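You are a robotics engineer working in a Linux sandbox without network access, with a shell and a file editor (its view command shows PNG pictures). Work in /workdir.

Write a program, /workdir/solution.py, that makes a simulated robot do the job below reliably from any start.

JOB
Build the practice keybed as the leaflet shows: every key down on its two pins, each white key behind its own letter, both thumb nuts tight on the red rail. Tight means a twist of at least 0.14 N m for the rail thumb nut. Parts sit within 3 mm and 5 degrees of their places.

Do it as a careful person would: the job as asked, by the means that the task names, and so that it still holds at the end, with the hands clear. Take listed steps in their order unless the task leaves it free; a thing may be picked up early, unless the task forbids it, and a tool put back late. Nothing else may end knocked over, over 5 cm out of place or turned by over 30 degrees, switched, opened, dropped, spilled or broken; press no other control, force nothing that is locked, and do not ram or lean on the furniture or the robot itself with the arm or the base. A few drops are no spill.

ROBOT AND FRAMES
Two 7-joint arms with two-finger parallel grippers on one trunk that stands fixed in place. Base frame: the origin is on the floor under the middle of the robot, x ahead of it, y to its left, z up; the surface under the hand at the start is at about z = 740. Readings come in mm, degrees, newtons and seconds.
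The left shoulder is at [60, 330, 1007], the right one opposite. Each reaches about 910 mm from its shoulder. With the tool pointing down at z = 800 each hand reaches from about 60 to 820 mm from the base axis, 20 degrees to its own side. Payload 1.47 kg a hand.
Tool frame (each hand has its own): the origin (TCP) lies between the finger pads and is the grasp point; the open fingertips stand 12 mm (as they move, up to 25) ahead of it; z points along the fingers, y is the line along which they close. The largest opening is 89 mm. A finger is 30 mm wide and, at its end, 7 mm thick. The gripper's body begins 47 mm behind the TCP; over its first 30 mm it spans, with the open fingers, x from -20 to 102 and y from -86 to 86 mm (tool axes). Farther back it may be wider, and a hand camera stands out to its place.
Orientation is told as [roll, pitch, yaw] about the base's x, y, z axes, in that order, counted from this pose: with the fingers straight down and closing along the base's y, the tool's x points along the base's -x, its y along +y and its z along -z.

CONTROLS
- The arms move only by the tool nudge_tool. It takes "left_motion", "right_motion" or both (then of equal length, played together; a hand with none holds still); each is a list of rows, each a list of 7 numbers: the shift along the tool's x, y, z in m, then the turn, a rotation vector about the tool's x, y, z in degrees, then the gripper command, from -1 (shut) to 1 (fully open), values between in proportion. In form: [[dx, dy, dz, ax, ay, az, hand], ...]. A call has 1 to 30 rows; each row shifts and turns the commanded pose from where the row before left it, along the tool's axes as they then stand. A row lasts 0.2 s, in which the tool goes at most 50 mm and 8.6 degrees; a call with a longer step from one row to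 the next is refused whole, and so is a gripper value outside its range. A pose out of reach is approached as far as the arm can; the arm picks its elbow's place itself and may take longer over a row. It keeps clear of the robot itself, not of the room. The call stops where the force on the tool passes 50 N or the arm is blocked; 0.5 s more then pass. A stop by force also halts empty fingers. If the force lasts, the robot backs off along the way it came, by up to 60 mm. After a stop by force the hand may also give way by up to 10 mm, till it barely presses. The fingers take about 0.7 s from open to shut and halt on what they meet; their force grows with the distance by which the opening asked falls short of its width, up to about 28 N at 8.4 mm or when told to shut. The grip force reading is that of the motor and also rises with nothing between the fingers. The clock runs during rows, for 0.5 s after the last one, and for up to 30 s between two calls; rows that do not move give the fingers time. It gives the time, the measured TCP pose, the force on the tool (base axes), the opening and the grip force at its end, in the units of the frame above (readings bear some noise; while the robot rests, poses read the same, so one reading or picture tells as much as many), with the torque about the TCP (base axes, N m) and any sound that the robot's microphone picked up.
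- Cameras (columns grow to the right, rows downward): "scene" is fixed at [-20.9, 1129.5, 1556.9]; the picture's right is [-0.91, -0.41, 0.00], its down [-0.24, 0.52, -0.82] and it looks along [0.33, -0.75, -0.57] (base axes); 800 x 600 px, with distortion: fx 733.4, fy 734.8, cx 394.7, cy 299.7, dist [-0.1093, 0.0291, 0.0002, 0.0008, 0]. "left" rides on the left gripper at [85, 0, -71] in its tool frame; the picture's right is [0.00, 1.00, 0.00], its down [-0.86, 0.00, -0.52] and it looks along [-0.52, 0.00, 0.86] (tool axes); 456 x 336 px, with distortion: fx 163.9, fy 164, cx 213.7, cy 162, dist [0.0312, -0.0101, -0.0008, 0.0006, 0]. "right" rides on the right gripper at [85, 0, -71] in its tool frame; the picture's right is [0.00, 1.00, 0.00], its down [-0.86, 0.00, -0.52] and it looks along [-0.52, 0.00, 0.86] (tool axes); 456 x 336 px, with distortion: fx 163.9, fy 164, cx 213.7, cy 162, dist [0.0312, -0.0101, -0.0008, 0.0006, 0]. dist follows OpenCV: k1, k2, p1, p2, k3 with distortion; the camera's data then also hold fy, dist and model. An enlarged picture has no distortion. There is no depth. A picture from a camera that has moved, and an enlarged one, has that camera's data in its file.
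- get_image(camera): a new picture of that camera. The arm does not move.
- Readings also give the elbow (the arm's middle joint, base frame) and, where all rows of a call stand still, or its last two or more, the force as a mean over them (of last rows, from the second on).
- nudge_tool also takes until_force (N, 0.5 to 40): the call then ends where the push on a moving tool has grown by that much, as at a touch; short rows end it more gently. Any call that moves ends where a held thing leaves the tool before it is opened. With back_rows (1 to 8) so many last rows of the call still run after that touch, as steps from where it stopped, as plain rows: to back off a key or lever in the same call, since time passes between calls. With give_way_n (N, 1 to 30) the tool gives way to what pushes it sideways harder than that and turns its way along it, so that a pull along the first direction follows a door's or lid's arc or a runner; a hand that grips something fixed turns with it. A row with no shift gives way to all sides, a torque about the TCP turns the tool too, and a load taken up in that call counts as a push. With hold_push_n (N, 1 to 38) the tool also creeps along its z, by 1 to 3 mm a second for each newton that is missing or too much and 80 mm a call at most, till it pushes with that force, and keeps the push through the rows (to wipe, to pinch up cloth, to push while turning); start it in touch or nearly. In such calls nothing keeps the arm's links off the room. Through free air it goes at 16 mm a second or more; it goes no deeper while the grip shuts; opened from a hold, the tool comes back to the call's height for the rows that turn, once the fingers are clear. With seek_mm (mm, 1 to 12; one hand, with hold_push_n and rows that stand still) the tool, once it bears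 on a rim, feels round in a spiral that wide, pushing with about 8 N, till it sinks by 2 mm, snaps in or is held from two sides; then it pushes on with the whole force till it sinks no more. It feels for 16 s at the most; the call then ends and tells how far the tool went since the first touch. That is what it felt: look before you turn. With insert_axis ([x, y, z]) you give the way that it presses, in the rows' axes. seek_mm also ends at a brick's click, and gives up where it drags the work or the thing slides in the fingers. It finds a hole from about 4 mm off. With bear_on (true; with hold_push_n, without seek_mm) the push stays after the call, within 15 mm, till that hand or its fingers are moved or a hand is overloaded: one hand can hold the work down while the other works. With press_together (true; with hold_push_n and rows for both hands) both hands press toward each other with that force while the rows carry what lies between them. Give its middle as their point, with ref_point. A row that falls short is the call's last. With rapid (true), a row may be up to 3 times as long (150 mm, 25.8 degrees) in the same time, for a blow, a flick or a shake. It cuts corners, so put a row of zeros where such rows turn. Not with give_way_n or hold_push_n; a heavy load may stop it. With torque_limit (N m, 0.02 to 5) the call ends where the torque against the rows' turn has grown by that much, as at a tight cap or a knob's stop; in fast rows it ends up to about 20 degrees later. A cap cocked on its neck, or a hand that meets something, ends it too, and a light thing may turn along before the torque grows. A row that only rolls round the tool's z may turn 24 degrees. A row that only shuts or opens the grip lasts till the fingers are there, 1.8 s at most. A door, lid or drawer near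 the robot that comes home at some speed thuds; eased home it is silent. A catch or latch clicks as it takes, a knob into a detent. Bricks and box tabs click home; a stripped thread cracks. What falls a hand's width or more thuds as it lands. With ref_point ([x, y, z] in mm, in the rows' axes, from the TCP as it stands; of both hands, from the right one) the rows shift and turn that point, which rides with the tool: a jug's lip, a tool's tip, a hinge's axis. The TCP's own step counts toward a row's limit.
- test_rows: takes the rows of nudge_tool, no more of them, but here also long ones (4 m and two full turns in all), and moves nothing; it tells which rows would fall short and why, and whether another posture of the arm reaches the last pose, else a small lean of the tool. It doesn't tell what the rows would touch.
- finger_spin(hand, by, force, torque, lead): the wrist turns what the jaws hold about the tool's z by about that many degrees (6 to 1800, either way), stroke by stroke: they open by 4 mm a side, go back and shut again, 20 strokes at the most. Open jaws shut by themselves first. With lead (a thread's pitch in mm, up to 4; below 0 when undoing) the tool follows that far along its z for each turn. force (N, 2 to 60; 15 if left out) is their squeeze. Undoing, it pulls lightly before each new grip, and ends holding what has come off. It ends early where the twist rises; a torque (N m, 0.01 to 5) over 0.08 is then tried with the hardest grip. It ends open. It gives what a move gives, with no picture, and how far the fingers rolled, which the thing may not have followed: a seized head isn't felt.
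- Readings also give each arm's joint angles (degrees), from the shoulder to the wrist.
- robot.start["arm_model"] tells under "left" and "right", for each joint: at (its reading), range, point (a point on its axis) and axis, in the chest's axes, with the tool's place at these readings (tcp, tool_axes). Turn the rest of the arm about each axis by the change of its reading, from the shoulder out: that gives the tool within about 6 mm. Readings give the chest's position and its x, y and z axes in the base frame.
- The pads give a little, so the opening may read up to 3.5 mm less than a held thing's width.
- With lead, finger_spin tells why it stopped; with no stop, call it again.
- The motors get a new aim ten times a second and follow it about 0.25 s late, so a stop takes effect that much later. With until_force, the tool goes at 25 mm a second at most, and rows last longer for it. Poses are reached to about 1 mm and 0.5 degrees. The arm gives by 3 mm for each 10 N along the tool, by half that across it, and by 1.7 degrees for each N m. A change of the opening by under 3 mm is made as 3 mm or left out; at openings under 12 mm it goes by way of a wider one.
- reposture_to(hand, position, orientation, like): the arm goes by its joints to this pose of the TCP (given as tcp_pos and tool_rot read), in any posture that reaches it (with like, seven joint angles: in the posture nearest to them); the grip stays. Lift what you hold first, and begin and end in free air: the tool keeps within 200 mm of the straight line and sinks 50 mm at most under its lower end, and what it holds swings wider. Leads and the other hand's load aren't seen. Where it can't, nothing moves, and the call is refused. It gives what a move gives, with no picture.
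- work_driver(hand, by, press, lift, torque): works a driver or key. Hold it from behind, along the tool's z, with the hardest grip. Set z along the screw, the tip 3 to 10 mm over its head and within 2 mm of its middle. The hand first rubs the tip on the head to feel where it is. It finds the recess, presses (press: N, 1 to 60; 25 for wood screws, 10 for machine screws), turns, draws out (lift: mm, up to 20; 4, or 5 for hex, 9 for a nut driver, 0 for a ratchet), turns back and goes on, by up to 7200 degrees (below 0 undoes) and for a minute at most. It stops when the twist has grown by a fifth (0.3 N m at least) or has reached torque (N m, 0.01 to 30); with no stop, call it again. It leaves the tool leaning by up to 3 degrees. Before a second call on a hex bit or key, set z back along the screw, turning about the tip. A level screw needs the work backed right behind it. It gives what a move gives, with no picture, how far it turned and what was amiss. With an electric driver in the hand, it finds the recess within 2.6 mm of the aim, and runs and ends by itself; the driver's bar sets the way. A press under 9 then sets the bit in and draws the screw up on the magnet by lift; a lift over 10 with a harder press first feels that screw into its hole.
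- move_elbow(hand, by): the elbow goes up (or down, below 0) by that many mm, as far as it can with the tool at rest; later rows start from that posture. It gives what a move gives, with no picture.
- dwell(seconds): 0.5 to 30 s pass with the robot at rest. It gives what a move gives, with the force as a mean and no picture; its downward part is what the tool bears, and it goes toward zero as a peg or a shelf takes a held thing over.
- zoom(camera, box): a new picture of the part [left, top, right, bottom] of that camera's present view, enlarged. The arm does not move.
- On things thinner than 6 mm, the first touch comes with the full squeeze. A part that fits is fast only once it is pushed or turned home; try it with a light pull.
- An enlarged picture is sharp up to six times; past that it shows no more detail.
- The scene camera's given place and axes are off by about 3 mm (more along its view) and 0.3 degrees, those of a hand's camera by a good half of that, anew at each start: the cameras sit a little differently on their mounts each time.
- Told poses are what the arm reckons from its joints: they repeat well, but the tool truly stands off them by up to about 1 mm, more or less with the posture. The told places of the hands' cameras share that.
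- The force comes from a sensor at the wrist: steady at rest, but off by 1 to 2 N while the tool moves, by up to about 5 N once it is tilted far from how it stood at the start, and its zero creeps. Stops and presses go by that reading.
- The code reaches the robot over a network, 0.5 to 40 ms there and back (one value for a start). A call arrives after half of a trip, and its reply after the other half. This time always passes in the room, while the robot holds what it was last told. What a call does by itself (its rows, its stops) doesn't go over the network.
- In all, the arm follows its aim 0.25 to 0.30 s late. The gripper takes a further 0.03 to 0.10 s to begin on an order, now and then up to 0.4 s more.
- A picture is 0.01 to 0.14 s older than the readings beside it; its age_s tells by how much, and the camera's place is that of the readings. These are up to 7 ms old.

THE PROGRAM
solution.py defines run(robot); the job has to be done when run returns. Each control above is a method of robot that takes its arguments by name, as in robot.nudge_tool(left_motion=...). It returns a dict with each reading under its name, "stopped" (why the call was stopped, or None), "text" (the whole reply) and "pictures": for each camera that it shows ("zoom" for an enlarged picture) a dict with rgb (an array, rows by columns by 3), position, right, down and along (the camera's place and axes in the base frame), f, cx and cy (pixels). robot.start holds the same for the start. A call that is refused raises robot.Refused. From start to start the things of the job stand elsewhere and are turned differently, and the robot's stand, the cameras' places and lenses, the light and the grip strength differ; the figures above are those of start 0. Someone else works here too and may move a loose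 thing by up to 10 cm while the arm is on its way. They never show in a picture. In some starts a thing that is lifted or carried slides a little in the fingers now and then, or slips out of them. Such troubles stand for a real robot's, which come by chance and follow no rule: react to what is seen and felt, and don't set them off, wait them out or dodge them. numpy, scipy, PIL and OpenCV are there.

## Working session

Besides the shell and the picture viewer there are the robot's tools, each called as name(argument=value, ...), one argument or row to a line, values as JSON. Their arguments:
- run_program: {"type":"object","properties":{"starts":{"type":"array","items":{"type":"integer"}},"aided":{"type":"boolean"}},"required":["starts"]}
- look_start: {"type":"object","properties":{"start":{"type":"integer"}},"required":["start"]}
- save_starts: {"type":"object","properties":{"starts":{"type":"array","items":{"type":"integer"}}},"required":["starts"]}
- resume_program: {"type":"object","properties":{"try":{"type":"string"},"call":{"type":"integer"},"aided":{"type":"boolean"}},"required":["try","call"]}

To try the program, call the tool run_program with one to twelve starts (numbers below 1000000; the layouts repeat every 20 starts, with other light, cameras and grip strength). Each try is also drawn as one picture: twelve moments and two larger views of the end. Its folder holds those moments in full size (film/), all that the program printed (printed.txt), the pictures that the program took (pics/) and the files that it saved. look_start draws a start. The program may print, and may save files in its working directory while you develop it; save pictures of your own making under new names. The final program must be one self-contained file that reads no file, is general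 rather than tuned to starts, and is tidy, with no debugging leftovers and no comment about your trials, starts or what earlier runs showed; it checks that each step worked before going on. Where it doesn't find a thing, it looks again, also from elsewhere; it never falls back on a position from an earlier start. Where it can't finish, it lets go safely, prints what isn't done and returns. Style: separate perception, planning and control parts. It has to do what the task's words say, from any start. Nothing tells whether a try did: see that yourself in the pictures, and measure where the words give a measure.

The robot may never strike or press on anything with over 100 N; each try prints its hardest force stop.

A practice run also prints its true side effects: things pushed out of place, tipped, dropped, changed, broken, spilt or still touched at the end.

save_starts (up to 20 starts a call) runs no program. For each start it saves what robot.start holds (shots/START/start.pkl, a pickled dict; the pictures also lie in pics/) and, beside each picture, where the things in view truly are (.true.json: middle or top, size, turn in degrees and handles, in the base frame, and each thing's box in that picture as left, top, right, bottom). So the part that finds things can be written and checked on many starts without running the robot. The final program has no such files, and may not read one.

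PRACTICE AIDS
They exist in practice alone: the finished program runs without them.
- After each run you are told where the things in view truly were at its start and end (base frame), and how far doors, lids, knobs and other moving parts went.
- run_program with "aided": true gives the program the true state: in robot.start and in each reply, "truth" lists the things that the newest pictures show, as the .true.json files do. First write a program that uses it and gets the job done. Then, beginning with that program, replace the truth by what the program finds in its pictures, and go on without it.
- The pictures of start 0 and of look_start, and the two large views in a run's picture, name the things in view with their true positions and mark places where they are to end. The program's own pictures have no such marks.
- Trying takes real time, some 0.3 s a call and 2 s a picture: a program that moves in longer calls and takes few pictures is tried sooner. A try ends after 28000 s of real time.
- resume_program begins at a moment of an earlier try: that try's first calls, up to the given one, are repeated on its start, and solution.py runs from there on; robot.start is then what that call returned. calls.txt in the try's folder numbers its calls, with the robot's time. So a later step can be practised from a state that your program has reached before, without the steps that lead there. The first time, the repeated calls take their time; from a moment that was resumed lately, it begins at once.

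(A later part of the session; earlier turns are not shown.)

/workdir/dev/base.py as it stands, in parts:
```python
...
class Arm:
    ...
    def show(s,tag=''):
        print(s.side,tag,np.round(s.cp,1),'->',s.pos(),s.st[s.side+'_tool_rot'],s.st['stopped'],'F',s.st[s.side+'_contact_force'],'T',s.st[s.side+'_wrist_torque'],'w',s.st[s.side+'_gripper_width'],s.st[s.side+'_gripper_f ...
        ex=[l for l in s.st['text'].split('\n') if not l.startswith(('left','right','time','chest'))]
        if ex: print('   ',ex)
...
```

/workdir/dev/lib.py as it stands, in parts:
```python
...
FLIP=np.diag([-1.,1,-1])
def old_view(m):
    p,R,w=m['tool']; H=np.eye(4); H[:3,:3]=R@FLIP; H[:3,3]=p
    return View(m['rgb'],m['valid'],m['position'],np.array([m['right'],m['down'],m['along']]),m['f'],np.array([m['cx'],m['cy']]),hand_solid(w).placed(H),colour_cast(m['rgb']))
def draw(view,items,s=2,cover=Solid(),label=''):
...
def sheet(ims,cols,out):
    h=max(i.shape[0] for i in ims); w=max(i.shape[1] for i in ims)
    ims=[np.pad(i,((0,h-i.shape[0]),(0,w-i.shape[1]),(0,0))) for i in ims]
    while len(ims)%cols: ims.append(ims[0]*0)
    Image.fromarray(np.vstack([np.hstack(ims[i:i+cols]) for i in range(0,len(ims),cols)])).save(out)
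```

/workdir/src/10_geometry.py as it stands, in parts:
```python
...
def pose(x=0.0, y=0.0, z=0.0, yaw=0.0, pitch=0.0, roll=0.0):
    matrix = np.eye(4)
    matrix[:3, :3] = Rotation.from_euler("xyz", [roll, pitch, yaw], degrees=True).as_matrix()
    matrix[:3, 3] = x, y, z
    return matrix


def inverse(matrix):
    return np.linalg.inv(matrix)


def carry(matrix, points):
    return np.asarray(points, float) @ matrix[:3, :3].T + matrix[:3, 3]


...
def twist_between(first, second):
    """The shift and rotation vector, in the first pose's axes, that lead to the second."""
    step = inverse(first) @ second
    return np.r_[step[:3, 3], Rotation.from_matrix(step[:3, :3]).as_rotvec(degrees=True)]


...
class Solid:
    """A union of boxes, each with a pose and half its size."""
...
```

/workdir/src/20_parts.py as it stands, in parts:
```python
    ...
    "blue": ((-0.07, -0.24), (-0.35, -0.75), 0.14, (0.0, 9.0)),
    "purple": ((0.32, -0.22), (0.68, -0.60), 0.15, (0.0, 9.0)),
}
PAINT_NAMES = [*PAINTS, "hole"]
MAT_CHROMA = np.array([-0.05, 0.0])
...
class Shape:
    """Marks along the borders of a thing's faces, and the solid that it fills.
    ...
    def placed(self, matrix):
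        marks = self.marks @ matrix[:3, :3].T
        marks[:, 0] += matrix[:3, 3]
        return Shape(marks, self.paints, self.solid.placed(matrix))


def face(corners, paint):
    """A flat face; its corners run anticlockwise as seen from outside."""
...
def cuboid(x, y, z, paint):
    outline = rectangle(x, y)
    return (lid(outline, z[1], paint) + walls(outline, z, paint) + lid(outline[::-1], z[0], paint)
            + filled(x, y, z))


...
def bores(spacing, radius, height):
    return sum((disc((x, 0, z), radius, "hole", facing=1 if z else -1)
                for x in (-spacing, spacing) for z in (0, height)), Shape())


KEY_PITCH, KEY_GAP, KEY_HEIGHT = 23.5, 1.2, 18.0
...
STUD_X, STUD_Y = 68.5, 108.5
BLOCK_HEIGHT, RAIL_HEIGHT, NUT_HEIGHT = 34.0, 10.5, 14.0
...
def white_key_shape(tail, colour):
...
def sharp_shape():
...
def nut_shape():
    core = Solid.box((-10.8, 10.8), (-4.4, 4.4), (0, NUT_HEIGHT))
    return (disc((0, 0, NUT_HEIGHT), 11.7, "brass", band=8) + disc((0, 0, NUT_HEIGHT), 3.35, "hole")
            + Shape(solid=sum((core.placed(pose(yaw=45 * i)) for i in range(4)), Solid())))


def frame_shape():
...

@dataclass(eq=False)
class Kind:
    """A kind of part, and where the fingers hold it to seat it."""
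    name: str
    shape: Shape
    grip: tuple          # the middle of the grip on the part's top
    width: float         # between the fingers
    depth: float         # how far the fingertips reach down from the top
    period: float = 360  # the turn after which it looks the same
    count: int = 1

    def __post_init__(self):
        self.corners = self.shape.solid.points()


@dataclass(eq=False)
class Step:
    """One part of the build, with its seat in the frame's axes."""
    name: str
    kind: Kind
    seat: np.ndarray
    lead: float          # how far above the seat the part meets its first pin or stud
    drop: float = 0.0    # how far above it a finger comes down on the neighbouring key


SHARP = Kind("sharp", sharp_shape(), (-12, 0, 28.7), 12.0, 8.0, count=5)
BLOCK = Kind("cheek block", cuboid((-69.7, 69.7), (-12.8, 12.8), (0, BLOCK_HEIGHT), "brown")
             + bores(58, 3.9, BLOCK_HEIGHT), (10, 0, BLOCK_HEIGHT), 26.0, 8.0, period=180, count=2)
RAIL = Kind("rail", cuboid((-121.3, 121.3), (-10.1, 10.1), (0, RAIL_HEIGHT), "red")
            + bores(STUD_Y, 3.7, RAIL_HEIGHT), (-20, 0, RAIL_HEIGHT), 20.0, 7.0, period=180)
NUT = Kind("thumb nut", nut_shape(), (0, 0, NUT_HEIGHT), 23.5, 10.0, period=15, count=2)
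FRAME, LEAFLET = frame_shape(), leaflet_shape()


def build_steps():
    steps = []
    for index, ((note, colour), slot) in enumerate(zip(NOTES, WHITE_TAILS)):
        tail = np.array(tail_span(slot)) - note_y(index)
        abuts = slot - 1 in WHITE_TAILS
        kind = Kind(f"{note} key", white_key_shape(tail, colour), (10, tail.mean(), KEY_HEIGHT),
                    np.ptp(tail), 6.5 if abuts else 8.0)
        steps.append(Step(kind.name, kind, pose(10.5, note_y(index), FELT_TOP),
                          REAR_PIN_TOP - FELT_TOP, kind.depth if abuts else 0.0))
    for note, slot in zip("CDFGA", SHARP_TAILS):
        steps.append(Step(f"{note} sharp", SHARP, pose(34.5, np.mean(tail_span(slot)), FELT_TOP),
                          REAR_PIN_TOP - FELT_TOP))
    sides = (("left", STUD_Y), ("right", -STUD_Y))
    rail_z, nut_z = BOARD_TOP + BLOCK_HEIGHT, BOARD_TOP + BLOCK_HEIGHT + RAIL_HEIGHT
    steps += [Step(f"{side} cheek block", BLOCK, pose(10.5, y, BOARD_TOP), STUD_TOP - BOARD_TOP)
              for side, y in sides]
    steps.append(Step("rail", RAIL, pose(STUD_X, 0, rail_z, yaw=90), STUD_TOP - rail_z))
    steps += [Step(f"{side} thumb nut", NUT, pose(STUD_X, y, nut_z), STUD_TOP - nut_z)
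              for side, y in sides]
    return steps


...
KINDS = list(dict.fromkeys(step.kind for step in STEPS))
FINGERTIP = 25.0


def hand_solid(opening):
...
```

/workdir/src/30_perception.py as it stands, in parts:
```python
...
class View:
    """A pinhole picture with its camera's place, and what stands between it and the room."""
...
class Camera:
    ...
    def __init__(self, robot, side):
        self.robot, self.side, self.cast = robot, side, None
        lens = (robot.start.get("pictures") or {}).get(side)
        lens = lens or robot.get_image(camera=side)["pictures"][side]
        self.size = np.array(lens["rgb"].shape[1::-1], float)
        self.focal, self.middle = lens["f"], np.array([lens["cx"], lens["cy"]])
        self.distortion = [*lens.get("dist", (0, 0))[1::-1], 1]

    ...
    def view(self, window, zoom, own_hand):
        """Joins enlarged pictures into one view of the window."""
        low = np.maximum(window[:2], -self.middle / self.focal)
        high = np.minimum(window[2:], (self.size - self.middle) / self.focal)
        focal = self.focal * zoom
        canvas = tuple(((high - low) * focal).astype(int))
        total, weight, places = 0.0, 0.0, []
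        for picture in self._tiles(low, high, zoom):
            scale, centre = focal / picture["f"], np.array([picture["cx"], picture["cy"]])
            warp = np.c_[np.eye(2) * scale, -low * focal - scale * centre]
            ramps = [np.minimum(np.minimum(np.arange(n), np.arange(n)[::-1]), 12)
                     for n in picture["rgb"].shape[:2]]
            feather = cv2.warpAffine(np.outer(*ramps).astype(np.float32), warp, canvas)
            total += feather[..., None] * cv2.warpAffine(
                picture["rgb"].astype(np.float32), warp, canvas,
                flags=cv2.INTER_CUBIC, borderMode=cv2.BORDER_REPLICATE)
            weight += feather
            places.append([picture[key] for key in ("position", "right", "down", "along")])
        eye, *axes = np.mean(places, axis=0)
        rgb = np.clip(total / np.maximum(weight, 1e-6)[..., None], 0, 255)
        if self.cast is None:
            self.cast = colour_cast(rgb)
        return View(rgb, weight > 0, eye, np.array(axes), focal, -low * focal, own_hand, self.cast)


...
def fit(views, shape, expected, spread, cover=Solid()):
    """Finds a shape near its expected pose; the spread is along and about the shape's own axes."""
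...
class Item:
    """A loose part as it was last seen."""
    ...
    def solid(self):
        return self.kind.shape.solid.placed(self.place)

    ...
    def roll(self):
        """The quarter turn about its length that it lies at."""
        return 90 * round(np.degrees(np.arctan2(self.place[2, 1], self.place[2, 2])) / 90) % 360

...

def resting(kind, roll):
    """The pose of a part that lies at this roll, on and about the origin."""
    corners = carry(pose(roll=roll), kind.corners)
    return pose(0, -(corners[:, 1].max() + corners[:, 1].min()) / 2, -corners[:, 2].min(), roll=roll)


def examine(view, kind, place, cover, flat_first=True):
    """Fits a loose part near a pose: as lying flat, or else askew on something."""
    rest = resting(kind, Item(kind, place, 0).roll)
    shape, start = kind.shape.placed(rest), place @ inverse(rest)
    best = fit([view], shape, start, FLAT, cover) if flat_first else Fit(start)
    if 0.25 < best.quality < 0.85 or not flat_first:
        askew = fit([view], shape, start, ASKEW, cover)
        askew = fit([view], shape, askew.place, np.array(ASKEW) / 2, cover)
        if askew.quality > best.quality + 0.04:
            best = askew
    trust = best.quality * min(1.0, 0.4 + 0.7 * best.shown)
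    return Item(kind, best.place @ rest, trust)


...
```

View /tmp/a.png

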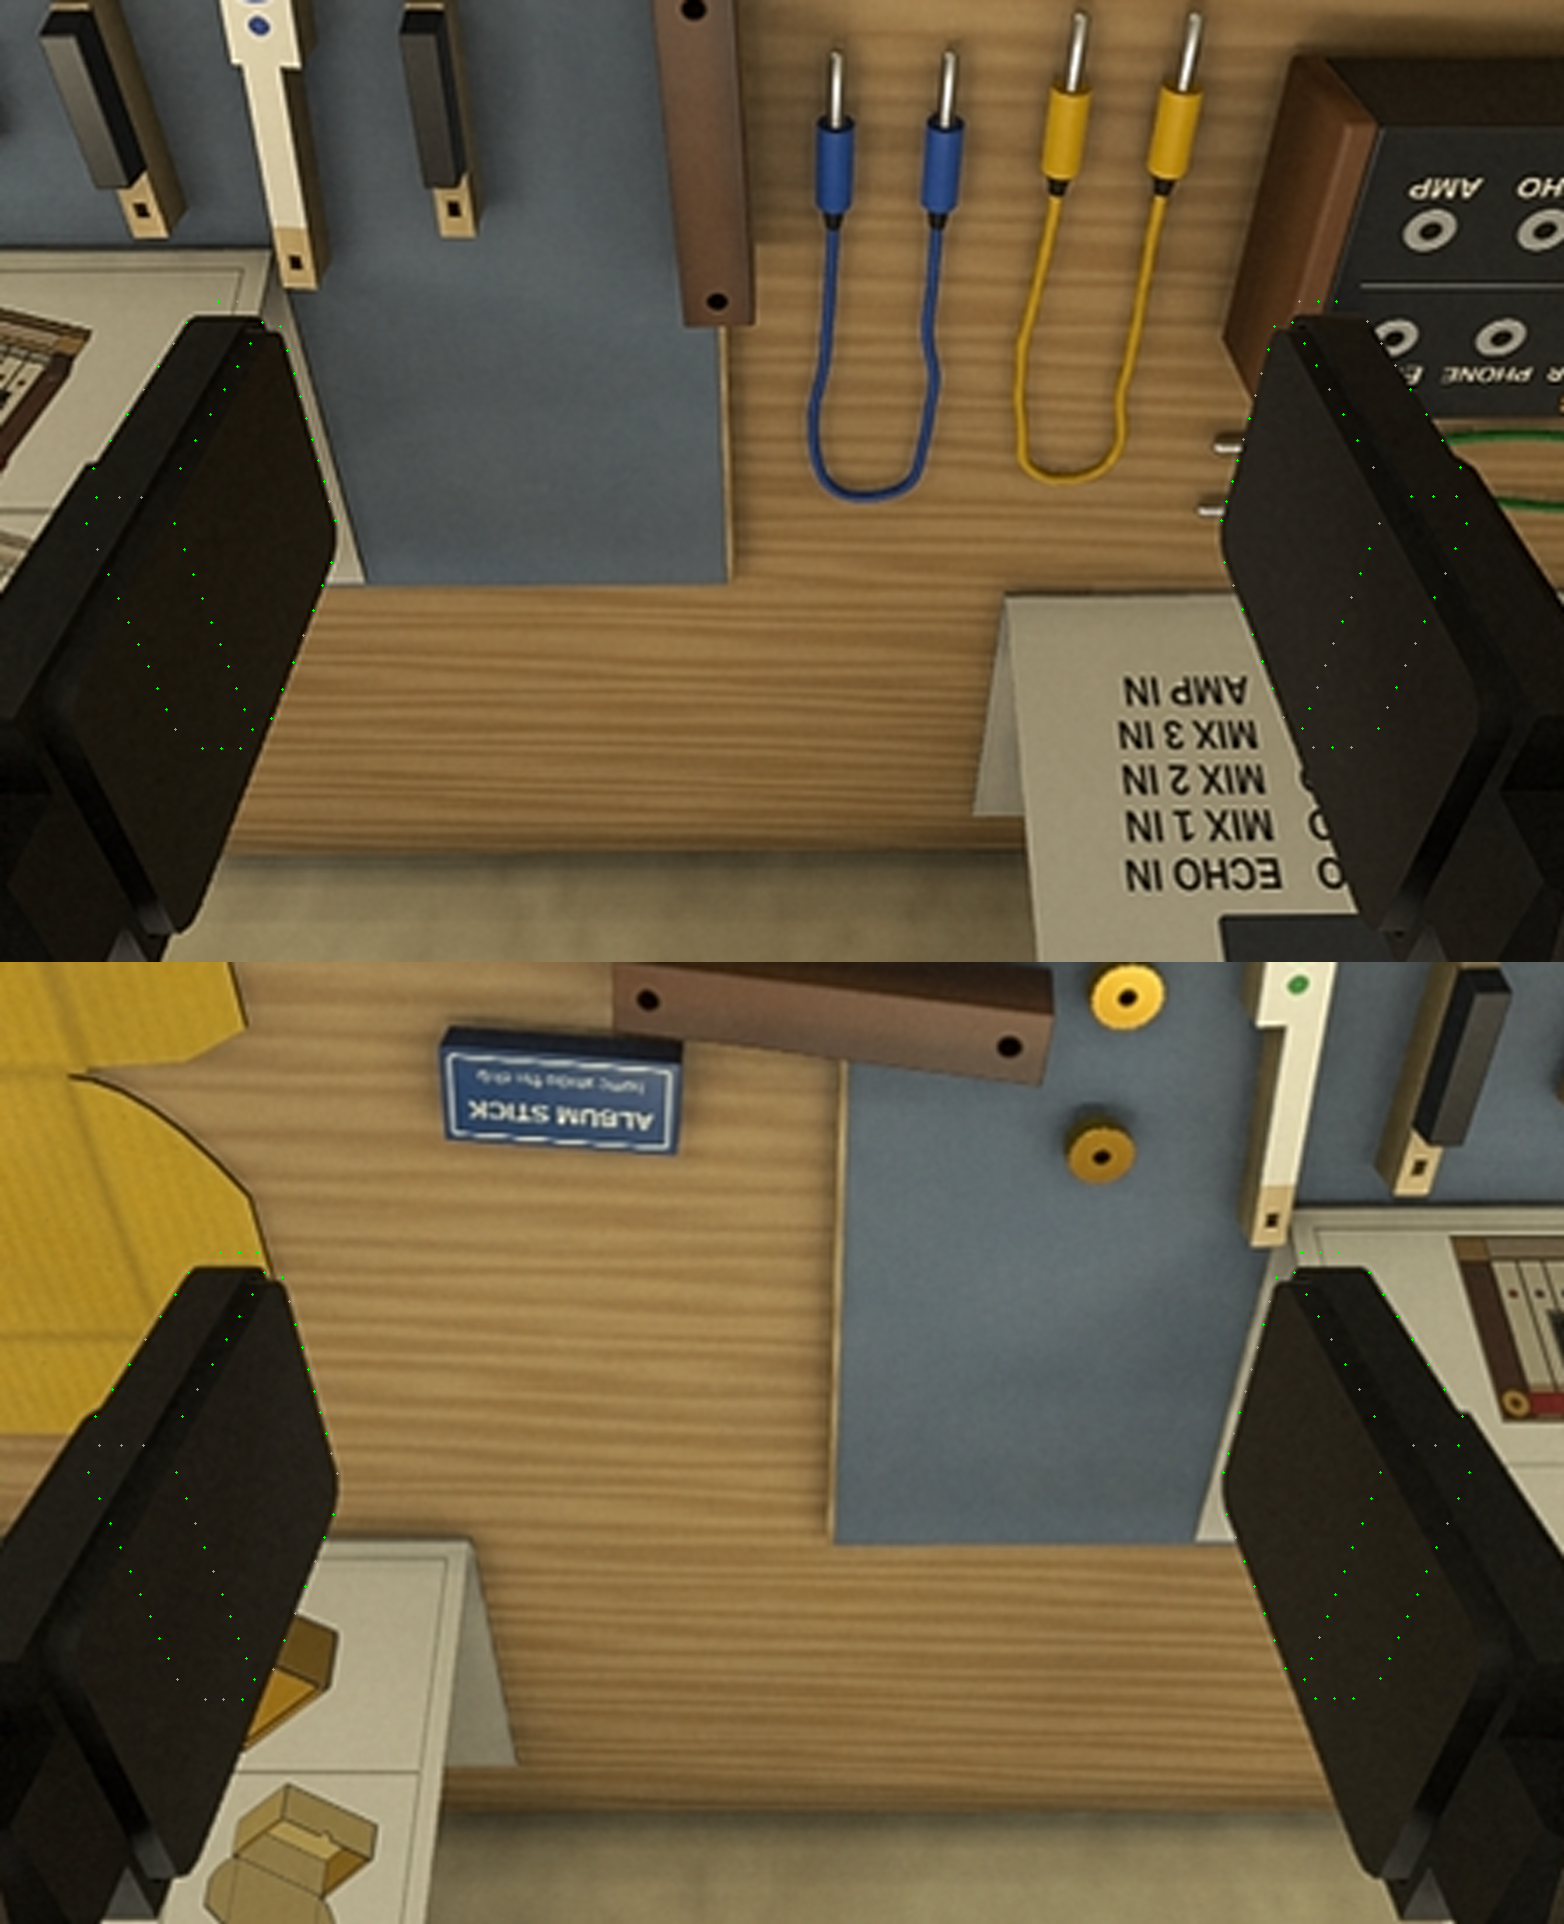

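```bash
cd /workdir; cat > /tmp/f3.py <<'E'
exec(open('/workdir/dev/lib.py').read())
for f in sorted(glob.glob('runs/006_*/data.pkl'))[:3]+sorted(glob.glob('runs/008_*/data.pkl'))[:2]:
    d=pickle.load(open(f,'rb'))
    for k,m in d.items():
        if k in('truth','start'): continue
        p,R,w=m['tool']; H=np.eye(4); H[:3,:3]=R@FLIP; H[:3,3]=p
        print(f[9:-9],k,p,inverse(H)[:3]@np.r_[m['position'],1],np.round(H[:3,:3].T@m['along'],4)*100,np.round(H[:3,:3].T@m['right'],4)*100,m['jit'])
E
python3 /tmp/f3.py; python3 - <<'E'
import pickle
for s in range(0,20,3):
    d=pickle.load(open(f'/workdir/shots/{s}/start.pkl','rb'))
    import numpy as np
    print(s,[ (np.round(np.array(d['pictures'][a]['position'])-d[a+'_tcp_pos'],1),d[a+'_tool_rot'],np.round(d['pictures'][a]['along'],4)) for a in('left','right')])
E
```

```text
start0 survey_r [ 402.9 -204.4 1080.1] [-85.65  -0.15  71.6 ] [ 51.72   0.18 -85.59] [ -0.04 100.     0.17] [0.1 0.1 0. ]
start0 survey_l [ 403.3  355.1 1080.3] [-84.68  -0.45  70.55] [ 51.62   0.23 -85.64] [ -0.09 100.     0.21] [0.  0.1 0. ]
start0 block_l [509.  451.9 899.9] [-84.6   -0.18  70.6 ] [ 51.66   0.13 -85.62] [ -0.17 100.     0.05] [0. 0. 0.]
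start0 keys_l [323.6 365.4 880.4] [-84.83  -0.37  70.35] [ 51.62   0.1  -85.66] [ -0.09 100.     0.06] [0.1 0.  0. ]
start0 frame_l [402.8  94.7 950.5] [-84.7   -0.07  70.3 ] [ 51.67   0.05 -85.61] [ -0.08 100.     0.02] [0. 0. 0.]
start0 nuts_r [ 502.5 -204.7  900. ] [-85.4   0.2  71.6] [ 51.74   0.17 -85.58] [ -0.08 100.     0.14] [0. 0. 0.]
start0 keys_r [ 322.8 -175.2  879.6] [-85.5   0.5  72. ] [ 51.68   0.15 -85.6 ] [ -0.04 100.     0.14] [0. 0. 0.]
start105 survey_r [ 474.2 -156.2 1080.2] [-85.4  -0.2  72. ] [ 51.6    0.12 -85.66] [ -0.08 100.     0.1 ] [0. 0. 0.]
start105 survey_l [ 475.3  404.1 1080.4] [-84.5   -0.05  70.2 ] [ 51.6    0.12 -85.65] [ -0.11 100.     0.07] [0.  0.1 0. ]
start105 block_l [673.3 534.4 899.8] [-84.7   0.1  70.4] [ 51.58   0.11 -85.68] [ -0.13 100.     0.04] [0. 0. 0.]
start105 keys_l [395.3 413.6 879.5] [-84.6  -0.1  70.2] [ 51.68   0.16 -85.62] [ -0.12 100.     0.11] [0. 0. 0.]
start105 frame_l [475.  143.  949.9] [-84.8    0.    70.65] [ 51.62   0.08 -85.65] [ -0.07 100.     0.04] [0.  0.  0.1]
start105 nuts_r [ 575.  -156.2  899.5] [-85.6  -0.1  72.1] [ 51.6    0.14 -85.65] [ -0.11 100.     0.11] [0. 0. 0.]
start105 keys_r [ 395.1 -126.4  879.9] [-85.4   0.   72.2] [ 51.62   0.12 -85.65] [ -0.13 100.     0.07] [0. 0. 0.]
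start126 survey_r [ 470.5 -152.5 1079.9] [-85.3    0.35  71.75] [ 51.75   0.01 -85.57] [  0.09 100.     0.08] [0.  0.1 0.1]
start126 survey_l [ 469.6  407.6 1080.4] [-84.88  -0.28  70.3 ] [ 51.8   -0.07 -85.53] [  0.14 100.     0.01] [0.1 0.1 0. ]
start126 block_l [652.5 513.1 899.8] [-84.9  -0.3  70.3] [ 51.76  -0.05 -85.56] [  0.16 100.     0.04] [0. 0. 0.]
start126 keys_l [389.3 417.6 879. ] [-85.15  -0.4   70.75] [ 51.74  -0.08 -85.56] [  0.13 100.    -0.01] [0.1 0.  0.1]
start126 frame_l [469.2 147.4 949.4] [-84.9   -0.35  70.3 ] [ 51.77  -0.13 -85.56] [  0.28 100.     0.02] [0. 0. 0.]
start126 nuts_r [ 570.4 -152.   899.8] [-85.57   0.1   72.05] [ 51.74  -0.15 -85.58] [  0.16 100.    -0.08] [0. 0. 0.]
start126 keys_r [ 389.9 -122.1  880.1] [-85.4   0.5  71.7] [ 51.73  -0.14 -85.59] [  0.2  100.    -0.05] [0. 0. 0.]
start0 frame_l [392.9 135.3 900.1] [-84.9   -0.07  70.4 ] [ 51.73   0.1  -85.58] [ -0.11 100.     0.04] [0. 0. 0.]
start0 f27_l [ 352.8  374.9 1050.5] [-84.5   -0.06  70.6 ] [ 51.73   0.03 -85.58] [ -0.02 100.     0.03] [0. 0. 0.]
start0 f89_l [ 353.4  475.  1050.7] [-84.78  -0.31  70.25] [ 51.62   0.23 -85.65] [ -0.19 100.     0.15] [0. 0. 0.]
start0 frame_r [393.5  15.  899.3] [-85.8   0.3  71.9] [ 51.69   0.13 -85.6 ] [ -0.03 100.     0.14] [0. 0. 0.]
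start0 f27_r [ 353.4 -224.9 1049.2] [-85.53   0.1   71.65] [ 51.69   0.12 -85.61] [ -0.1  100.     0.07] [0.  0.1 0. ]
start0 f89_r [ 352.9 -325.4 1049.6] [-85.3    0.18  71.9 ] [ 51.63   0.11 -85.64] [ -0.04 100.     0.1 ] [0. 0. 0.]
start168 frame_l [392.6 135.3 900.2] [-84.72   0.25  70.4 ] [ 51.62   0.04 -85.64] [  0.1  100.     0.12] [0.1 0.  0. ]
start168 f27_l [ 352.8  375.3 1049.9] [-84.65   0.08  70.6 ] [ 51.63   0.09 -85.64] [  0.01 100.     0.11] [0. 0. 0.]
start168 f89_l [ 353.1  474.9 1050. ] [-84.9    0.02  70.6 ] [ 51.63   0.1  -85.64] [ -0.03 100.     0.09] [0. 0. 0.]
start168 frame_r [392.5  15.4 899.8] [-85.28  -0.55  71.67] [ 51.64   0.05 -85.64] [  0.   100.     0.06] [0.  0.  0.1]
start168 f27_r [ 352.6 -224.7 1049.3] [-85.17  -0.35  71.85] [ 51.62   0.09 -85.65] [  0.06 100.     0.13] [0. 0. 0.]
start168 f89_r [ 352.8 -324.5 1049.2] [-85.22  -0.25  71.85] [ 51.66  -0.09 -85.62] [  0.12 100.    -0.03] [0.1 0.  0. ]
0 [(array([-85. ,   0. ,  70.5]), [-0.2, 0.0, 0.1], array([ 5.171e-01,  1.000e-04, -8.559e-01])), (array([-85.8,   0.3,  71.6]), [0.0, 0.0, 0.0], array([ 0.5173,  0.0014, -0.8559]))]
3 [(array([-85.1,   0.2,  70.7]), [0.0, 0.0, 0.1], array([ 0.5158, -0.0025, -0.8567])), (array([-84.8,  -0.3,  71.5]), [0.0, 0.0, 0.1], array([ 0.5159, -0.002 , -0.8566]))]
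6 [(array([-85.3,   0.1,  70.6]), [0.0, 0.0, 0.1], array([ 0.5166,  0.001 , -0.8562])), (array([-84.6,  -0.7,  71.6]), [0.0, 0.0, 0.1], array([ 0.5165,  0.0012, -0.8562]))]
9 [(array([-85.3,  -0.1,  70.2]), [0.1, 0.0, 0.2], array([ 0.5178,  0.0032, -0.8555])), (array([-84.8,  -0.1,  71.8]), [-0.1, 0.0, 0.1], array([ 0.5174,  0.0009, -0.8558]))]
12 [(array([-85.1,  -0.5,  70.3]), [0.0, 0.0, 0.0], array([ 5.167e-01, -8.000e-04, -8.561e-01])), (array([-84.9,   0.6,  72. ]), [0.0, 0.0, -0.1], array([ 0.5165, -0.0018, -0.8563]))]
15 [(array([-85.2,   0.5,  70.4]), [0.0, 0.0, 0.0], array([ 0.5173, -0.001 , -0.8558])), (array([-84.8,  -0.2,  71.5]), [0.0, 0.0, 0.0], array([ 5.177e-01, -4.000e-04, -8.556e-01]))]
18 [(array([-85.2,  -0.4,  70.5]), [0.0, 0.0, 0.0], array([ 5.191e-01,  2.000e-04, -8.547e-01])), (array([-85.6,   0.6,  71.8]), [0.0, 0.0, 0.0], array([ 0.5186,  0.    , -0.8551]))]
```

```bash
cd /workdir; cat > /tmp/f2.py <<'E'
exec(open('/workdir/dev/lib.py').read())
PAINTS['finger']=((0,0),(0.01,0.01),0.4,(0,3.9)); PAINT_NAMES.insert(len(PAINTS)-1,'finger')
FRAME=frame_shape()
def fingers(xh=15.5,yi=44.4,th=6.5,zt=-12,top=24):
    f=face([(-xh,yi,zt),(xh,yi,zt),(xh,yi,top),(-xh,yi,top)],'finger')
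    x,_,z=f.marks[:,0].T; k=(x>xh-.1)|(z<zt+.1)
    f=Shape(f.marks[k],f.paints[k]); return f+f.placed(pose(yaw=180))
ims=[];A=[];B=[]
for f in sorted(glob.glob('runs/008_*/data.pkl')):
    d=pickle.load(open(f,'rb')); T=d['truth'][0]
    for s in 'lr':
        v=old_view(d['frame_'+s]); tp=pose(*T['centre'][:2],752,yaw=T['yaw']+90)
        F=fit([v],FRAME,tp,(4,4,4,.3,.3,1)); F=fit([v],FRAME,F.place,(4,4,4,.3,.3,1))
        m=d['f89_'+s]; v=old_view(m); v.own_hand=Solid(); p,R,w=m['tool']; H=np.eye(4); H[:3,:3]=R@FLIP; H[:3,3]=p
        S=fingers(); G=fit([v],S,H,(2.5,2.5,2.5,.1,.1,.1))
        A.append(twist_between(tp,F.place)[:3]); B.append(twist_between(H,G.place)[:3])
        print(f[9:-9],s,A[-1],B[-1],round(G.quality,2))
D=np.array(B)-A; print(D.mean(0),D.std(0),D[::2].mean(0),D[1::2].mean(0))
E
python3 /tmp/f2.py
```

```text
start0 l [-0.06 -1.56  0.86] [-1.71 -0.91 -0.15] 0.68
start0 r [-2.04  0.41  1.  ] [-2.07 -0.13  0.6 ] 0.71
start168 l [-0.84  1.52  3.46] [-0.95  1.12  3.82] 0.72
start168 r [ 0.41 -0.83  4.54] [ 0.05 -0.67  4.21] 0.75
start189 l [-3.17  2.06  4.  ] [-2.8   1.5   3.51] 0.72
start189 r [-1.67 -0.04  0.84] [-2.22  0.21  0.61] 0.7
start21 l [-2.99 -0.32  1.08] [-3.07  0.43  0.79] 0.73
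start21 r [ 0.02 -0.69  4.51] [ 0.37 -0.17  4.26] 0.8
start210 l [ 0.41  0.5  -1.19] [ 0.64  0.96 -1.32] 0.71
start210 r [-2.84 -0.37  3.77] [-2.7  -0.76  3.06] 0.7
start231 l [ 0.37 -0.03 -1.83] [-0.53 -0.33 -0.12] 0.66
start231 r [-3.14  0.53  3.45] [-1.34  0.43  2.67] 0.61
start42 l [ 1.77 -0.36  3.26] [-0.19  0.07  2.6 ] 0.77
start42 r [ 0.68 -1.82  1.02] [-0.77 -1.17  1.5 ] 0.66
start84 l [-0.51 -0.72  3.94] [-0.43  0.09  3.54] 0.67
start84 r [-0.26 -1.49  0.54] [-1.2   0.21  1.92] 0.81
[-0.32  0.26 -0.11] [0.89 0.59 0.73] [-0.5   0.23 -0.12] [-0.13  0.28 -0.1 ]
```

```bash
cd /workdir; cat > /tmp/f2.py <<'E'
exec(open('/workdir/dev/lib.py').read())
PAINTS['finger']=((0,0),(0.01,0.01),0.4,(0,3.9)); PAINT_NAMES.insert(len(PAINTS)-1,'finger')
FRAME=frame_shape()
def v1(xh=15.5,yi=44.4,th=6.5,zt=-12,top=10):
    f=cuboid((-xh,xh),(yi,yi+th),(zt,top),'finger'); return f+f.placed(pose(yaw=180))
def v2(xh=15.5,yi=44.4,yo=51,zt=-12,zn=-10.7,top=22,xn=15.5):
    f=face([(-xh,yi,zt),(xh,yi,zt),(xh,yi,top),(-xh,yi,top)],'finger')+face([(-xn,yo,zn),(-xn,yi,zn),(-xn,yi,0),(-xn,yo,0)],'finger')
    m=f.marks*(1,-1,1); return f+Shape(m*np.array([1,-1,1,1])[:,None],f.paints)
DS=[]
for f in sorted(glob.glob('runs/008_*/data.pkl')):
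    d=pickle.load(open(f,'rb')); T=d['truth'][0]
    for s in 'lr':
        v=old_view(d['frame_'+s]); tp=pose(*T['centre'][:2],752,yaw=T['yaw']+90)
        F=fit([v],FRAME,tp,(4,4,4,.3,.3,1)); F=fit([v],FRAME,F.place,(4,4,4,.3,.3,1))
        m=d['f89_'+s]; v=old_view(m); v.own_hand=Solid(); p,R,w=m['tool']; H=np.eye(4); H[:3,:3]=R@FLIP; H[:3,3]=p
        DS.append((v,H,twist_between(tp,F.place)[:3]))
for name,S in dict(a=v1(),b=v1(top=22),c=v2(),d=v2(zn=-10.2),e=v2(zn=-11.2),f=v2(yo=51.5),g=v2(yo=50.5)).items():
    G=[fit([v],S,H,(3,3,3,.1,.1,.1)) for v,H,a in DS]
    D=np.array([twist_between(H,g.place)[:3]-a for g,(v,H,a) in zip(G,DS)]); print(name,D.mean(0),D.std(0),np.abs(D).max(0),np.mean([g.quality for g in G]),min(g.quality for g in G))
S=v2(); v,H,a=DS[3]; G=fit([v],S,H,(3,3,3,.1,.1,.1)); im=draw(v,[(S,G.place,'')],s=6); sheet([im[400:1300,:800],im[400:1300,-800:]],2,'/tmp/a.png')
E
python3 /tmp/f2.py
```

```text
a [-0.27  0.33 -0.2 ] [0.54 0.64 0.71] [1.23 1.88 1.48] 0.4355117701254215 0.3809995728444201
b [-0.37  0.32  0.72] [0.98 0.65 1.85] [2.27 1.89 4.28] 0.49761758795763905 0.4265860312959368
c [-0.16  0.33 -0.12] [0.52 0.64 0.69] [1.13 1.88 1.56] 0.572637188975866 0.5094500139848512
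d [-0.21  0.33 -0.19] [0.53 0.64 0.69] [1.23 1.88 1.47] 0.5756754233511515 0.5312447650639149
e [-0.2   0.33 -0.2 ] [0.53 0.65 0.72] [1.19 1.89 1.49] 0.5104174231975189 0.4493011878609245
f [-0.04  0.3  -0.12] [0.54 0.63 0.69] [1.11 1.87 1.56] 0.5307678335883763 0.4592713456517608
g [-0.24  0.31 -0.13] [0.54 0.64 0.68] [1.46 1.89 1.51] 0.5206210508536522 0.4597653968335616
```

```bash
cd /workdir; cat runs/00[2-7]*/printed.txt | grep -v "None F" | cut -c1-260 | grep -iv "^survey\|^block\|^keys\|^frame\|^nuts" | head -30; ls runs/005_start0; head -5 runs/005_start0/calls.txt | cut -c1-200
```

```text
{'stopped': None, 'text': 'time: 0.0\nleft_tcp_pos: [373.1, 118.1, 1082.8]\nleft_tool_rot: [-0.2, 0.0, 0.1]\nleft_contact_force: [0.0, 0.0, 0.0]\nleft_wrist_torque: [0.0, 0.0, 0.0]\nleft_gripper_width: 88.8\nleft_gripper_force: 0.0\nleft_joint angles: [60.8, -
scene {'position': array([ -20.9, 1129.5, 1556.9]), 'right': array([-0.9125, -0.4091,  0.    ]), 'down': array([-0.2351,  0.5243, -0.8184]), 'along': array([ 0.3349, -0.7468, -0.5746]), 'f': 733.4, 'cx': 394.7, 'cy': 299.7, 'fy': 734.8, 'dist': array([-0.1093,
right {'position': array([ 385. , -265.5, 1080.1]), 'right': array([-1.0e-04,  1.0e+00,  1.6e-03]), 'down': array([ 8.559e-01, -8.000e-04,  5.172e-01]), 'along': array([ 0.5173,  0.0014, -0.8559]), 'f': 163.9, 'cx': 213.7, 'cy': 162.0, 'fy': 164.0, 'dist': arr
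left {'position': array([ 288.1,  118.1, 1153.3]), 'right': array([-0.0025,  1.    , -0.0014]), 'down': array([0.8559, 0.003 , 0.5171]), 'along': array([ 5.171e-01,  1.000e-04, -8.559e-01]), 'f': 163.9, 'cx': 213.7, 'cy': 162.0, 'fy': 164.0, 'dist': array([ 0.
0 {'position': array([ -20.9, 1129.5, 1556.9]), 'right': array([-0.9125, -0.4091,  0.    ]), 'down': array([-0.2351,  0.5243, -0.8184]), 'along': array([ 0.3349, -0.7468, -0.5746]), 'f': 1814.3, 'cx': 625.8, 'cy': 501.2, 'age_s': 0.074, 'rgb': (602, 800, 3)} N
2.47 times; it has an f, cx and cy of its own
1 {'position': array([ -20.9, 1129.5, 1556.9]), 'right': array([-0.9125, -0.4091,  0.    ]), 'down': array([-0.2351,  0.5243, -0.8184]), 'along': array([ 0.3349, -0.7468, -0.5746]), 'f': 4799.8, 'cx': 1289.6, 'cy': 859.3, 'age_s': 0.088, 'rgb': (602, 800, 3)} 
6.54 times; it has an f, cx and cy of its own
2 {'position': array([ -20.9, 1129.5, 1556.9]), 'right': array([-0.9125, -0.4091,  0.    ]), 'down': array([-0.2351,  0.5243, -0.8184]), 'along': array([ 0.3349, -0.7468, -0.5746]), 'f': 4818.2, 'cx': 763.3, 'cy': 1256.7, 'age_s': 0.091, 'rgb': (602, 800, 3)} 
6.57 times; it has an f, cx and cy of its own
3 {'position': array([ -20.9, 1129.5, 1556.9]), 'right': array([-0.9125, -0.4091,  0.    ]), 'down': array([-0.2351,  0.5243, -0.8184]), 'along': array([ 0.3349, -0.7468, -0.5746]), 'f': 4847.4, 'cx': 1029.3, 'cy': 464.8, 'age_s': 0.074, 'rgb': (602, 800, 3)} 
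6.61 times; it has an f, cx and cy of its own
4 {'position': array([ -20.9, 1129.5, 1556.9]), 'right': array([-0.9125, -0.4091,  0.    ]), 'down': array([-0.2351,  0.5243, -0.8184]), 'along': array([ 0.3349, -0.7468, -0.5746]), 'f': 4868.2, 'cx': 631.7, 'cy': 797.7, 'age_s': 0.078, 'rgb': (602, 800, 3)} N
6.64 times; it has an f, cx and cy of its own
5 {'position': array([ -20.9, 1129.5, 1556.9]), 'right': array([-0.9125, -0.4091,  0.    ]), 'down': array([-0.2351,  0.5243, -0.8184]), 'along': array([ 0.3349, -0.7468, -0.5746]), 'f': 3658.3, 'cx': 273.3, 'cy': 349.1, 'age_s': 0.081, 'rgb': (602, 800, 3)} N
4.99 times; it has an f, cx and cy of its own
6 {'position': array([ -20.9, 1129.5, 1556.9]), 'right': array([-0.9125, -0.4091,  0.    ]), 'down': array([-0.2351,  0.5243, -0.8184]), 'along': array([ 0.3349, -0.7468, -0.5746]), 'f': 2322.4, 'cx': 527.9, 'cy': -3.7, 'age_s': 0.095, 'rgb': (602, 800, 3)} No
3.17 times; it has an f, cx and cy of its own
7 {'position': array([ -20.9, 1129.5, 1556.9]), 'right': array([-0.9125, -0.4091,  0.    ]), 'down': array([-0.2351,  0.5243, -0.8184]), 'along': array([ 0.3349, -0.7468, -0.5746]), 'f': 3061.4, 'cx': 61.6, 'cy': 572.9, 'age_s': 0.098, 'rgb': (602, 800, 3)} No
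4.17 times; it has an f, cx and cy of its own
8 {'position': array([ 288.2,  117.9, 1153.3]), 'right': array([-0.0022,  1.    , -0.0014]), 'down': array([0.8559, 0.0026, 0.5171]), 'along': array([ 5.172e-01, -1.000e-04, -8.559e-01]), 'f': 397.5, 'cx': 260.7, 'cy': 314.4, 'age_s': 0.033, 'rgb': (334, 456, 
2.43 times; it has an f, cx and cy of its own
9 {'position': array([ 288.2,  117.9, 1153.3]), 'right': array([-0.0022,  1.    , -0.0014]), 'down': array([0.8559, 0.0026, 0.5171]), 'along': array([ 5.171e-01, -1.000e-04, -8.559e-01]), 'f': 418.6, 'cx': 237.4, 'cy': 8.2, 'age_s': 0.016, 'rgb': (334, 456, 3)
2.55 times; it has an f, cx and cy of its own
time: 1.4
left_tcp_pos: [450.2, 75.7, 950.7]
left_tool_rot: [0.0, 0.1, 0.2]
left_contact_force: [0.1, -0.2, 0.3]
left_wrist_torque: [0.03, 0.0, 0.0]
left_gripper_width: 88.8
calls.txt
film
film.png
pics
poses.pkl
printed.txt
shots.pkl
solution.py
1 2.8 s nudge_tool
2 4.4 s nudge_tool
3 6.2 s nudge_tool
4 6.2 s zoom
5 8.7 s nudge_tool
```

```bash
cd /workdir; cat runs/00[3-7]*/printed.txt | grep " F \[" | grep -v "None F" | cut -c1-330 | head; echo; grep -h "^    \[" runs/00[3-7]*/printed.txt | grep -v truth | cut -c1-300 | sort | uniq -c | sort -rn | head; echo; sed -n 1,14p runs/005_start0/calls.txt; cat runs/005_start0/printed.txt | cut -c1-200 | head -30
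```

```text
left go [397. 420. 765.] -> [397.7 420.  776.4] [0.1, 0.0, 0.1] stopped in row 10 (left hand): the force on the tool changed by as much as was asked; the commanded pose now lies on the row's line, as far along as the tool got F [0.1, 0.2, -0.2] T [-0.03, 0.0, 0.01] w 0.0 22.5 t 36.0
left go [397. 420. 765.] -> [396.6 420.2 777.1] [-0.1, -0.1, 0.0] stopped in row 9 (left hand): the force on the tool changed by as much as was asked; the commanded pose now lies on the row's line, as far along as the tool got F [0.5, -0.1, -0.1] T [0.01, 0.08, 0.0] w 12.9 0.1 t 45.3
left go [397. 420. 765.] -> [397.6 420.1 777.1] [-0.1, -0.1, 0.0] stopped in row 9 (left hand): the force on the tool changed by as much as was asked; the commanded pose now lies on the row's line, as far along as the tool got F [0.2, 0.1, -0.2] T [-0.02, 0.03, 0.01] w 26.9 0.0 t 54.6
left go [320. 249. 780.] -> [319.2 248.7 786. ] [0.2, 0.1, -0.2] stopped in row 24 (left hand): the force on the tool changed by as much as was asked; the commanded pose now lies on the row's line, as far along as the tool got F [0.1, 0.2, 0.0] T [-0.03, 0.04, 0.0] w 12.4 28.1 t 82.7

      2     ["stopped in row 9 (left hand): the force on the tool changed by as much as was asked; the commanded pose now lies on the row's line, as far along as the tool got"]
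      1     ["stopped in row 24 (left hand): the force on the tool changed by as much as was asked; the commanded pose now lies on the row's line, as far along as the tool got"]
      1     ["stopped in row 10 (left hand): the force on the tool changed by as much as was asked; the commanded pose now lies on the row's line, as far along as the tool got"]

1 2.8 s nudge_tool
2 4.4 s nudge_tool
3 6.2 s nudge_tool
4 6.2 s zoom
5 8.7 s nudge_tool
6 8.7 s zoom
7 12.1 s nudge_tool
8 14.5 s nudge_tool
9 14.5 s zoom
10 14.6 s get_image
11 16.6 s nudge_tool
12 16.6 s zoom
13 16.7 s get_image
14 18.7 s nudge_tool
left go [ 420.  480. 1080.] -> [ 420.1  480.1 1080.5] [-0.2, 0.0, 0.1] None F [0.0, 0.0, 0.0] T [0.0, 0.0, 0.0] w 88.8 0.1 t 2.8
124.17997073909241
left go [ 420.  480. 1080.] -> [ 420.3  480.2 1080.5] [0.0, 0.1, 34.4] None F [0.0, 0.1, 0.0] T [-0.01, -0.01, 0.0] w 88.8 0.1 t 4.4
left go [ 420.  480. 1080.] -> [ 420.7  479.9 1080.8] [25.1, 0.1, 34.1] None F [0.0, 0.1, 0.2] T [-0.02, 0.0, 0.0] w 88.8 0.1 t 6.2
left go [ 420.  480. 1080.] -> [ 420.6  480.  1080.7] [25.1, 0.1, 34.1] None F [0.1, 0.2, 0.3] T [-0.04, 0.01, 0.02] w 13.6 0.1 t 8.7
left go [ 420.  480. 1080.] -> [ 420.3  480.1 1080.3] [-0.2, -24.9, 124.2] None F [0.2, 0.2, 0.1] T [-0.03, 0.02, 0.02] w 13.6 0.0 t 12.1
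left go [ 420.  480. 1080.] -> [ 420.3  480.1 1080.3] [-0.2, -24.9, 124.2] None F [0.2, 0.2, -0.2] T [-0.02, 0.03, 0.02] w 88.8 0.1 t 14.5
left go [ 420.  480. 1080.] -> [ 420.3  480.1 1080.3] [-0.2, -24.9, 124.2] None F [0.1, 0.4, -0.1] T [-0.04, 0.01, 0.02] w 66.7 0.1 t 16.6
left go [ 420.  480. 1080.] -> [ 420.3  480.1 1080.3] [-0.2, -24.9, 124.2] None F [0.3, 0.2, -0.2] T [-0.01, 0.04, 0.02] w 44.9 0.1 t 18.7
left go [ 420.  480. 1080.] -> [ 420.3  480.1 1080.3] [-0.2, -24.9, 124.2] None F [0.2, 0.1, 0.0] T [-0.01, 0.02, 0.01] w 26.9 0.0 t 20.8
left go [ 420.  480. 1080.] -> [ 420.3  480.1 1080.3] [-0.2, -24.9, 124.2] None F [0.0, 0.1, -0.2] T [0.0, 0.0, 0.01] w 12.9 0.1 t 22.9
left go [ 420.  480. 1080.] -> [ 420.3  480.1 1080.3] [-0.2, -24.9, 124.2] None F [0.3, 0.4, -0.2] T [-0.04, 0.05, 0.03] w 0.0 22.8 t 25.0
left go [ 420.  480. 1000.] -> [420.7 480.3 999.7] [0.1, 0.0, 0.0] None F [0.3, 0.2, -0.5] T [-0.02, 0.04, 0.0] w 0.0 22.3 t 28.9
left go [400. 277. 790.] -> [400.2 277.5 790. ] [0.2, 0.1, 0.1] None F [0.3, 0.3, -0.3] T [-0.04, 0.03, 0.0] w 0.0 22.8 t 31.0
left go [397. 335. 790.] -> [397.6 334.6 790.5] [0.0, 0.0, 0.0] None F [0.2, 0.0, -0.4] T [0.0, 0.03, 0.0] w 0.0 22.6 t 32.0
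left go [397. 420. 790.] -> [397.1 419.7 790.7] [0.1, 0.0, 0.1] None F [0.4, -0.2, -0.3] T [0.02, 0.04, 0.0] w 0.0 22.2 t 33.6
left go [397. 420. 765.] -> [397.7 420.  776.4] [0.1, 0.0, 0.1] stopped in row 10 (left hand): the force on the tool changed by as much as was asked; the commanded pose now lies on the row's line, as 
    ["stopped in row 10 (left hand): the force on the tool changed by as much as was asked; the commanded pose now lies on the row's line, as far along as the tool got"]
left dwell [397.7 420.  776.4] -> [397.7 419.9 776.4] [0.1, 0.0, 0.1] None F [0.1, 0.2, -0.2] T [-0.01, 0.0, 0.0] w 0.0 22.8 t 37.1
time: 37.1
left_tcp_pos: [397.7, 419.9, 776.4]
left_tool_rot: [0.1, 0.0, 0.1]
left_contact_force: [0.1, 0.2, -0.2]
left_mean force: [0.25, 0.26, 0.02]
left_wrist_torque: [-0.01, 0.0, 0.0]
left_gripper_width: 0.0
left_gripper_force: 22.8
left_joint angles: [73.0, -47.7, -93.4, 148.0, -66.8, 53.7, -147.9]
left_elbow: [46.0, 554.9, 1202.1]
right_tcp_pos: [470.8, -265.8, 1008.4]
```

```bash
cd /workdir; cat /tmp/t1.py | head -30; python3 - <<'E'
import re
p='/workdir/src/20_parts.py'; s=open(p).read()
s=s.replace('''    "purple": ((0.32, -0.22), (0.68, -0.60), 0.15, (0.0, 9.0)),
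''','''    "purple": ((0.32, -0.22), (0.68, -0.60), 0.15, (0.0, 9.0)),
    "rubber": ((0.00, 0.00), (0.01, 0.01), 0.40, (0.0, 3.9)),
''')
a=s.index('@dataclass(eq=False)\nclass Kind'); b=s.index('@dataclass(eq=False)\nclass Step')
s=s[:a]+'''@dataclass(eq=False)
class Hold:
    """A grip on a part."""
    place: np.ndarray    # the hand's pose in the part's axes
    width: float         # between the fingers


@dataclass(eq=False)
class Kind:
    """A kind of part, and where the fingers hold it to seat it."""
    name: str
    shape: Shape
    grip_x: float
    depth: float         # how far the fingertips reach down from the top
    period: float = 360  # the turn after which it looks the same; below 360, also upside down
    count: int = 1

    def __post_init__(self):
        self.points = self.shape.solid.points(step=5)
        self.length = np.ptp(self.points[:, 0])

    def resting(self, roll):
        """Its pose when it lies at this roll, on and about the origin."""
        _, y, z = carry(pose(roll=roll), self.points).T
        return pose(0, -(y.max() + y.min()) / 2, -z.min(), roll=roll)

    def hold(self, roll=0, x=None, yaw=0):
        """A grip from above while it lies at this roll."""
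        x, rest = self.grip_x if x is None else x, self.resting(roll)
        points = carry(rest, self.points)
        _, y, z = points[np.abs(points[:, 0] - x) < FINGER_BREADTH / 2].T
        y = y[z > z.max() - self.depth]
        hand = pose(x, (y.max() + y.min()) / 2, z.max() - self.depth + FINGERTIP, yaw=yaw)
        return Hold(inverse(rest) @ hand, np.ptp(y))

    def alike(self, place):
        """The poses that cannot be told from this one."""
        return [place @ pose(yaw=yaw) for yaw in range(0, 360, max(self.period, 45))]


'''+s[b:]
a=s.index('SHARP = Kind('); b=s.index('FRAME, LEAFLET =')
s=s[:a]+'''SHARP = Kind("sharp", sharp_shape(), -12, 8.0, count=5)
BLOCK = Kind("cheek block", cuboid((-69.7, 69.7), (-12.8, 12.8), (0, BLOCK_HEIGHT), "brown")
             + bores(58, 3.9, BLOCK_HEIGHT), 10, 8.0, period=180, count=2)
RAIL = Kind("rail", cuboid((-121.3, 121.3), (-10.1, 10.1), (0, RAIL_HEIGHT), "red")
            + bores(STUD_Y, 3.7, RAIL_HEIGHT), -20, 7.0, period=180)
NUT = Kind("thumb nut", nut_shape(), 0, 10.0, period=15, count=2)
'''+s[b:]
s=s.replace('''        kind = Kind(f"{note} key", white_key_shape(tail, colour), (10, tail.mean(), KEY_HEIGHT),
                    np.ptp(tail), 6.5 if abuts else 8.0)
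''','''        kind = Kind(f"{note} key", white_key_shape(tail, colour), 10, 6.5 if abuts else 8.0)
''')
s=s.replace('''FINGERTIP = 25.0

''','''FINGERTIP, FINGER_BREADTH, FULL_OPENING = 25.0, 31.0, 88.8


def open_fingers_shape():
    """The pads and the near flanks of the fully open fingers, in the hand's axes."""
    x, y = FINGER_BREADTH / 2, FULL_OPENING / 2
    left = (face([(-x, y, -12), (x, y, -12), (x, y, 22), (-x, y, 22)], "rubber")
            + face([(-x, y + 6.6, -10.5), (-x, y, -10.5), (-x, y, 0), (-x, y + 6.6, 0)], "rubber"))
    mirrored = left.marks * (1, -1, 1) * np.array([[1], [-1], [1], [1]])
    return left + Shape(mirrored, left.paints)

''')
open(p,'w').write(s)

p='/workdir/src/30_perception.py'; s=open(p).read()
a=s.index('def resting(kind, roll)'); b=s.index('def examine(')
s=s[:a]+s[b:]
s=s.replace('resting(kind, Item(kind, place, 0).roll)','kind.resting(Item(kind, place, 0).roll)').replace('resting(kind, roll)','kind.resting(roll)')
s=s.replace('''        self.robot, self.side, self.cast = robot, side, None
''','''        self.robot, self.side = robot, side
        self.cast, self.offset = None, np.zeros(3)
''')
s=s.replace('''        return View(rgb, weight > 0, eye, np.array(axes), focal, -low * focal, own_hand, self.cast)
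''','''        return View(rgb, weight > 0, eye + self.offset @ axes, np.array(axes), focal, -low * focal,
                    own_hand, self.cast)

    def calibrate(self, hand):
        """Finds how the camera sits on its mount from the open fingers; False if they don't show."""
        view = self.view((-0.65, -0.1, 0.65, 0.7), 2.1, Solid())
        fingers = fit([view], open_fingers_shape(), hand, (3, 3, 3, 0.1, 0.1, 0.1))
        if fingers.quality > 0.42:
            self.offset += view.axes @ (hand - fingers.place)[:3, 3]
        return fingers.quality > 0.42
''')
open(p,'w').write(s)
E
```

```text
exec(open('/workdir/dev/lib.py').read())
RECOGNISED=0.5
for f in sorted(glob.glob('runs/006_*/data.pkl')):
    d=pickle.load(open(f,'rb')); T=d['truth']; fr=pose(*T[0]['centre'][:2],752,yaw=T[0]['yaw']+90); out=[]; t=time.time(); seen=set()
    for k in('survey_l','survey_r'):
        v=old_view(d[k])
        for it in detect(v,KINDS,[752],FRAME.solid.placed(fr)):
            c=carry(it.place,[0,0,it.kind.grip[2]/2]); n=it.kind.name
            m=[(np.linalg.norm(c-x['centre']),i) for i,x in enumerate(T) if x['name'].replace(' piano','').replace('sharp key','sharp')==n.lower()]
            if m:
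                e,i=min(m); seen.add(i) if e<12 else 0
                if e>5 or it.trust<.78: out.append('%s %.2f e%.0f t%.0f/%d'%(n,it.trust,e,tilt(it.place),T[i]['tilt']))
            elif it.trust<.9: out.append('%s %.2f %s'%(n,it.trust,(inverse(fr)@it.place)[:2,3].round()))
    print(f[9:-9],round(time.time()-t,1),'MISS',[x['name'] for i,x in enumerate(T) if i and i not in seen],out)
```

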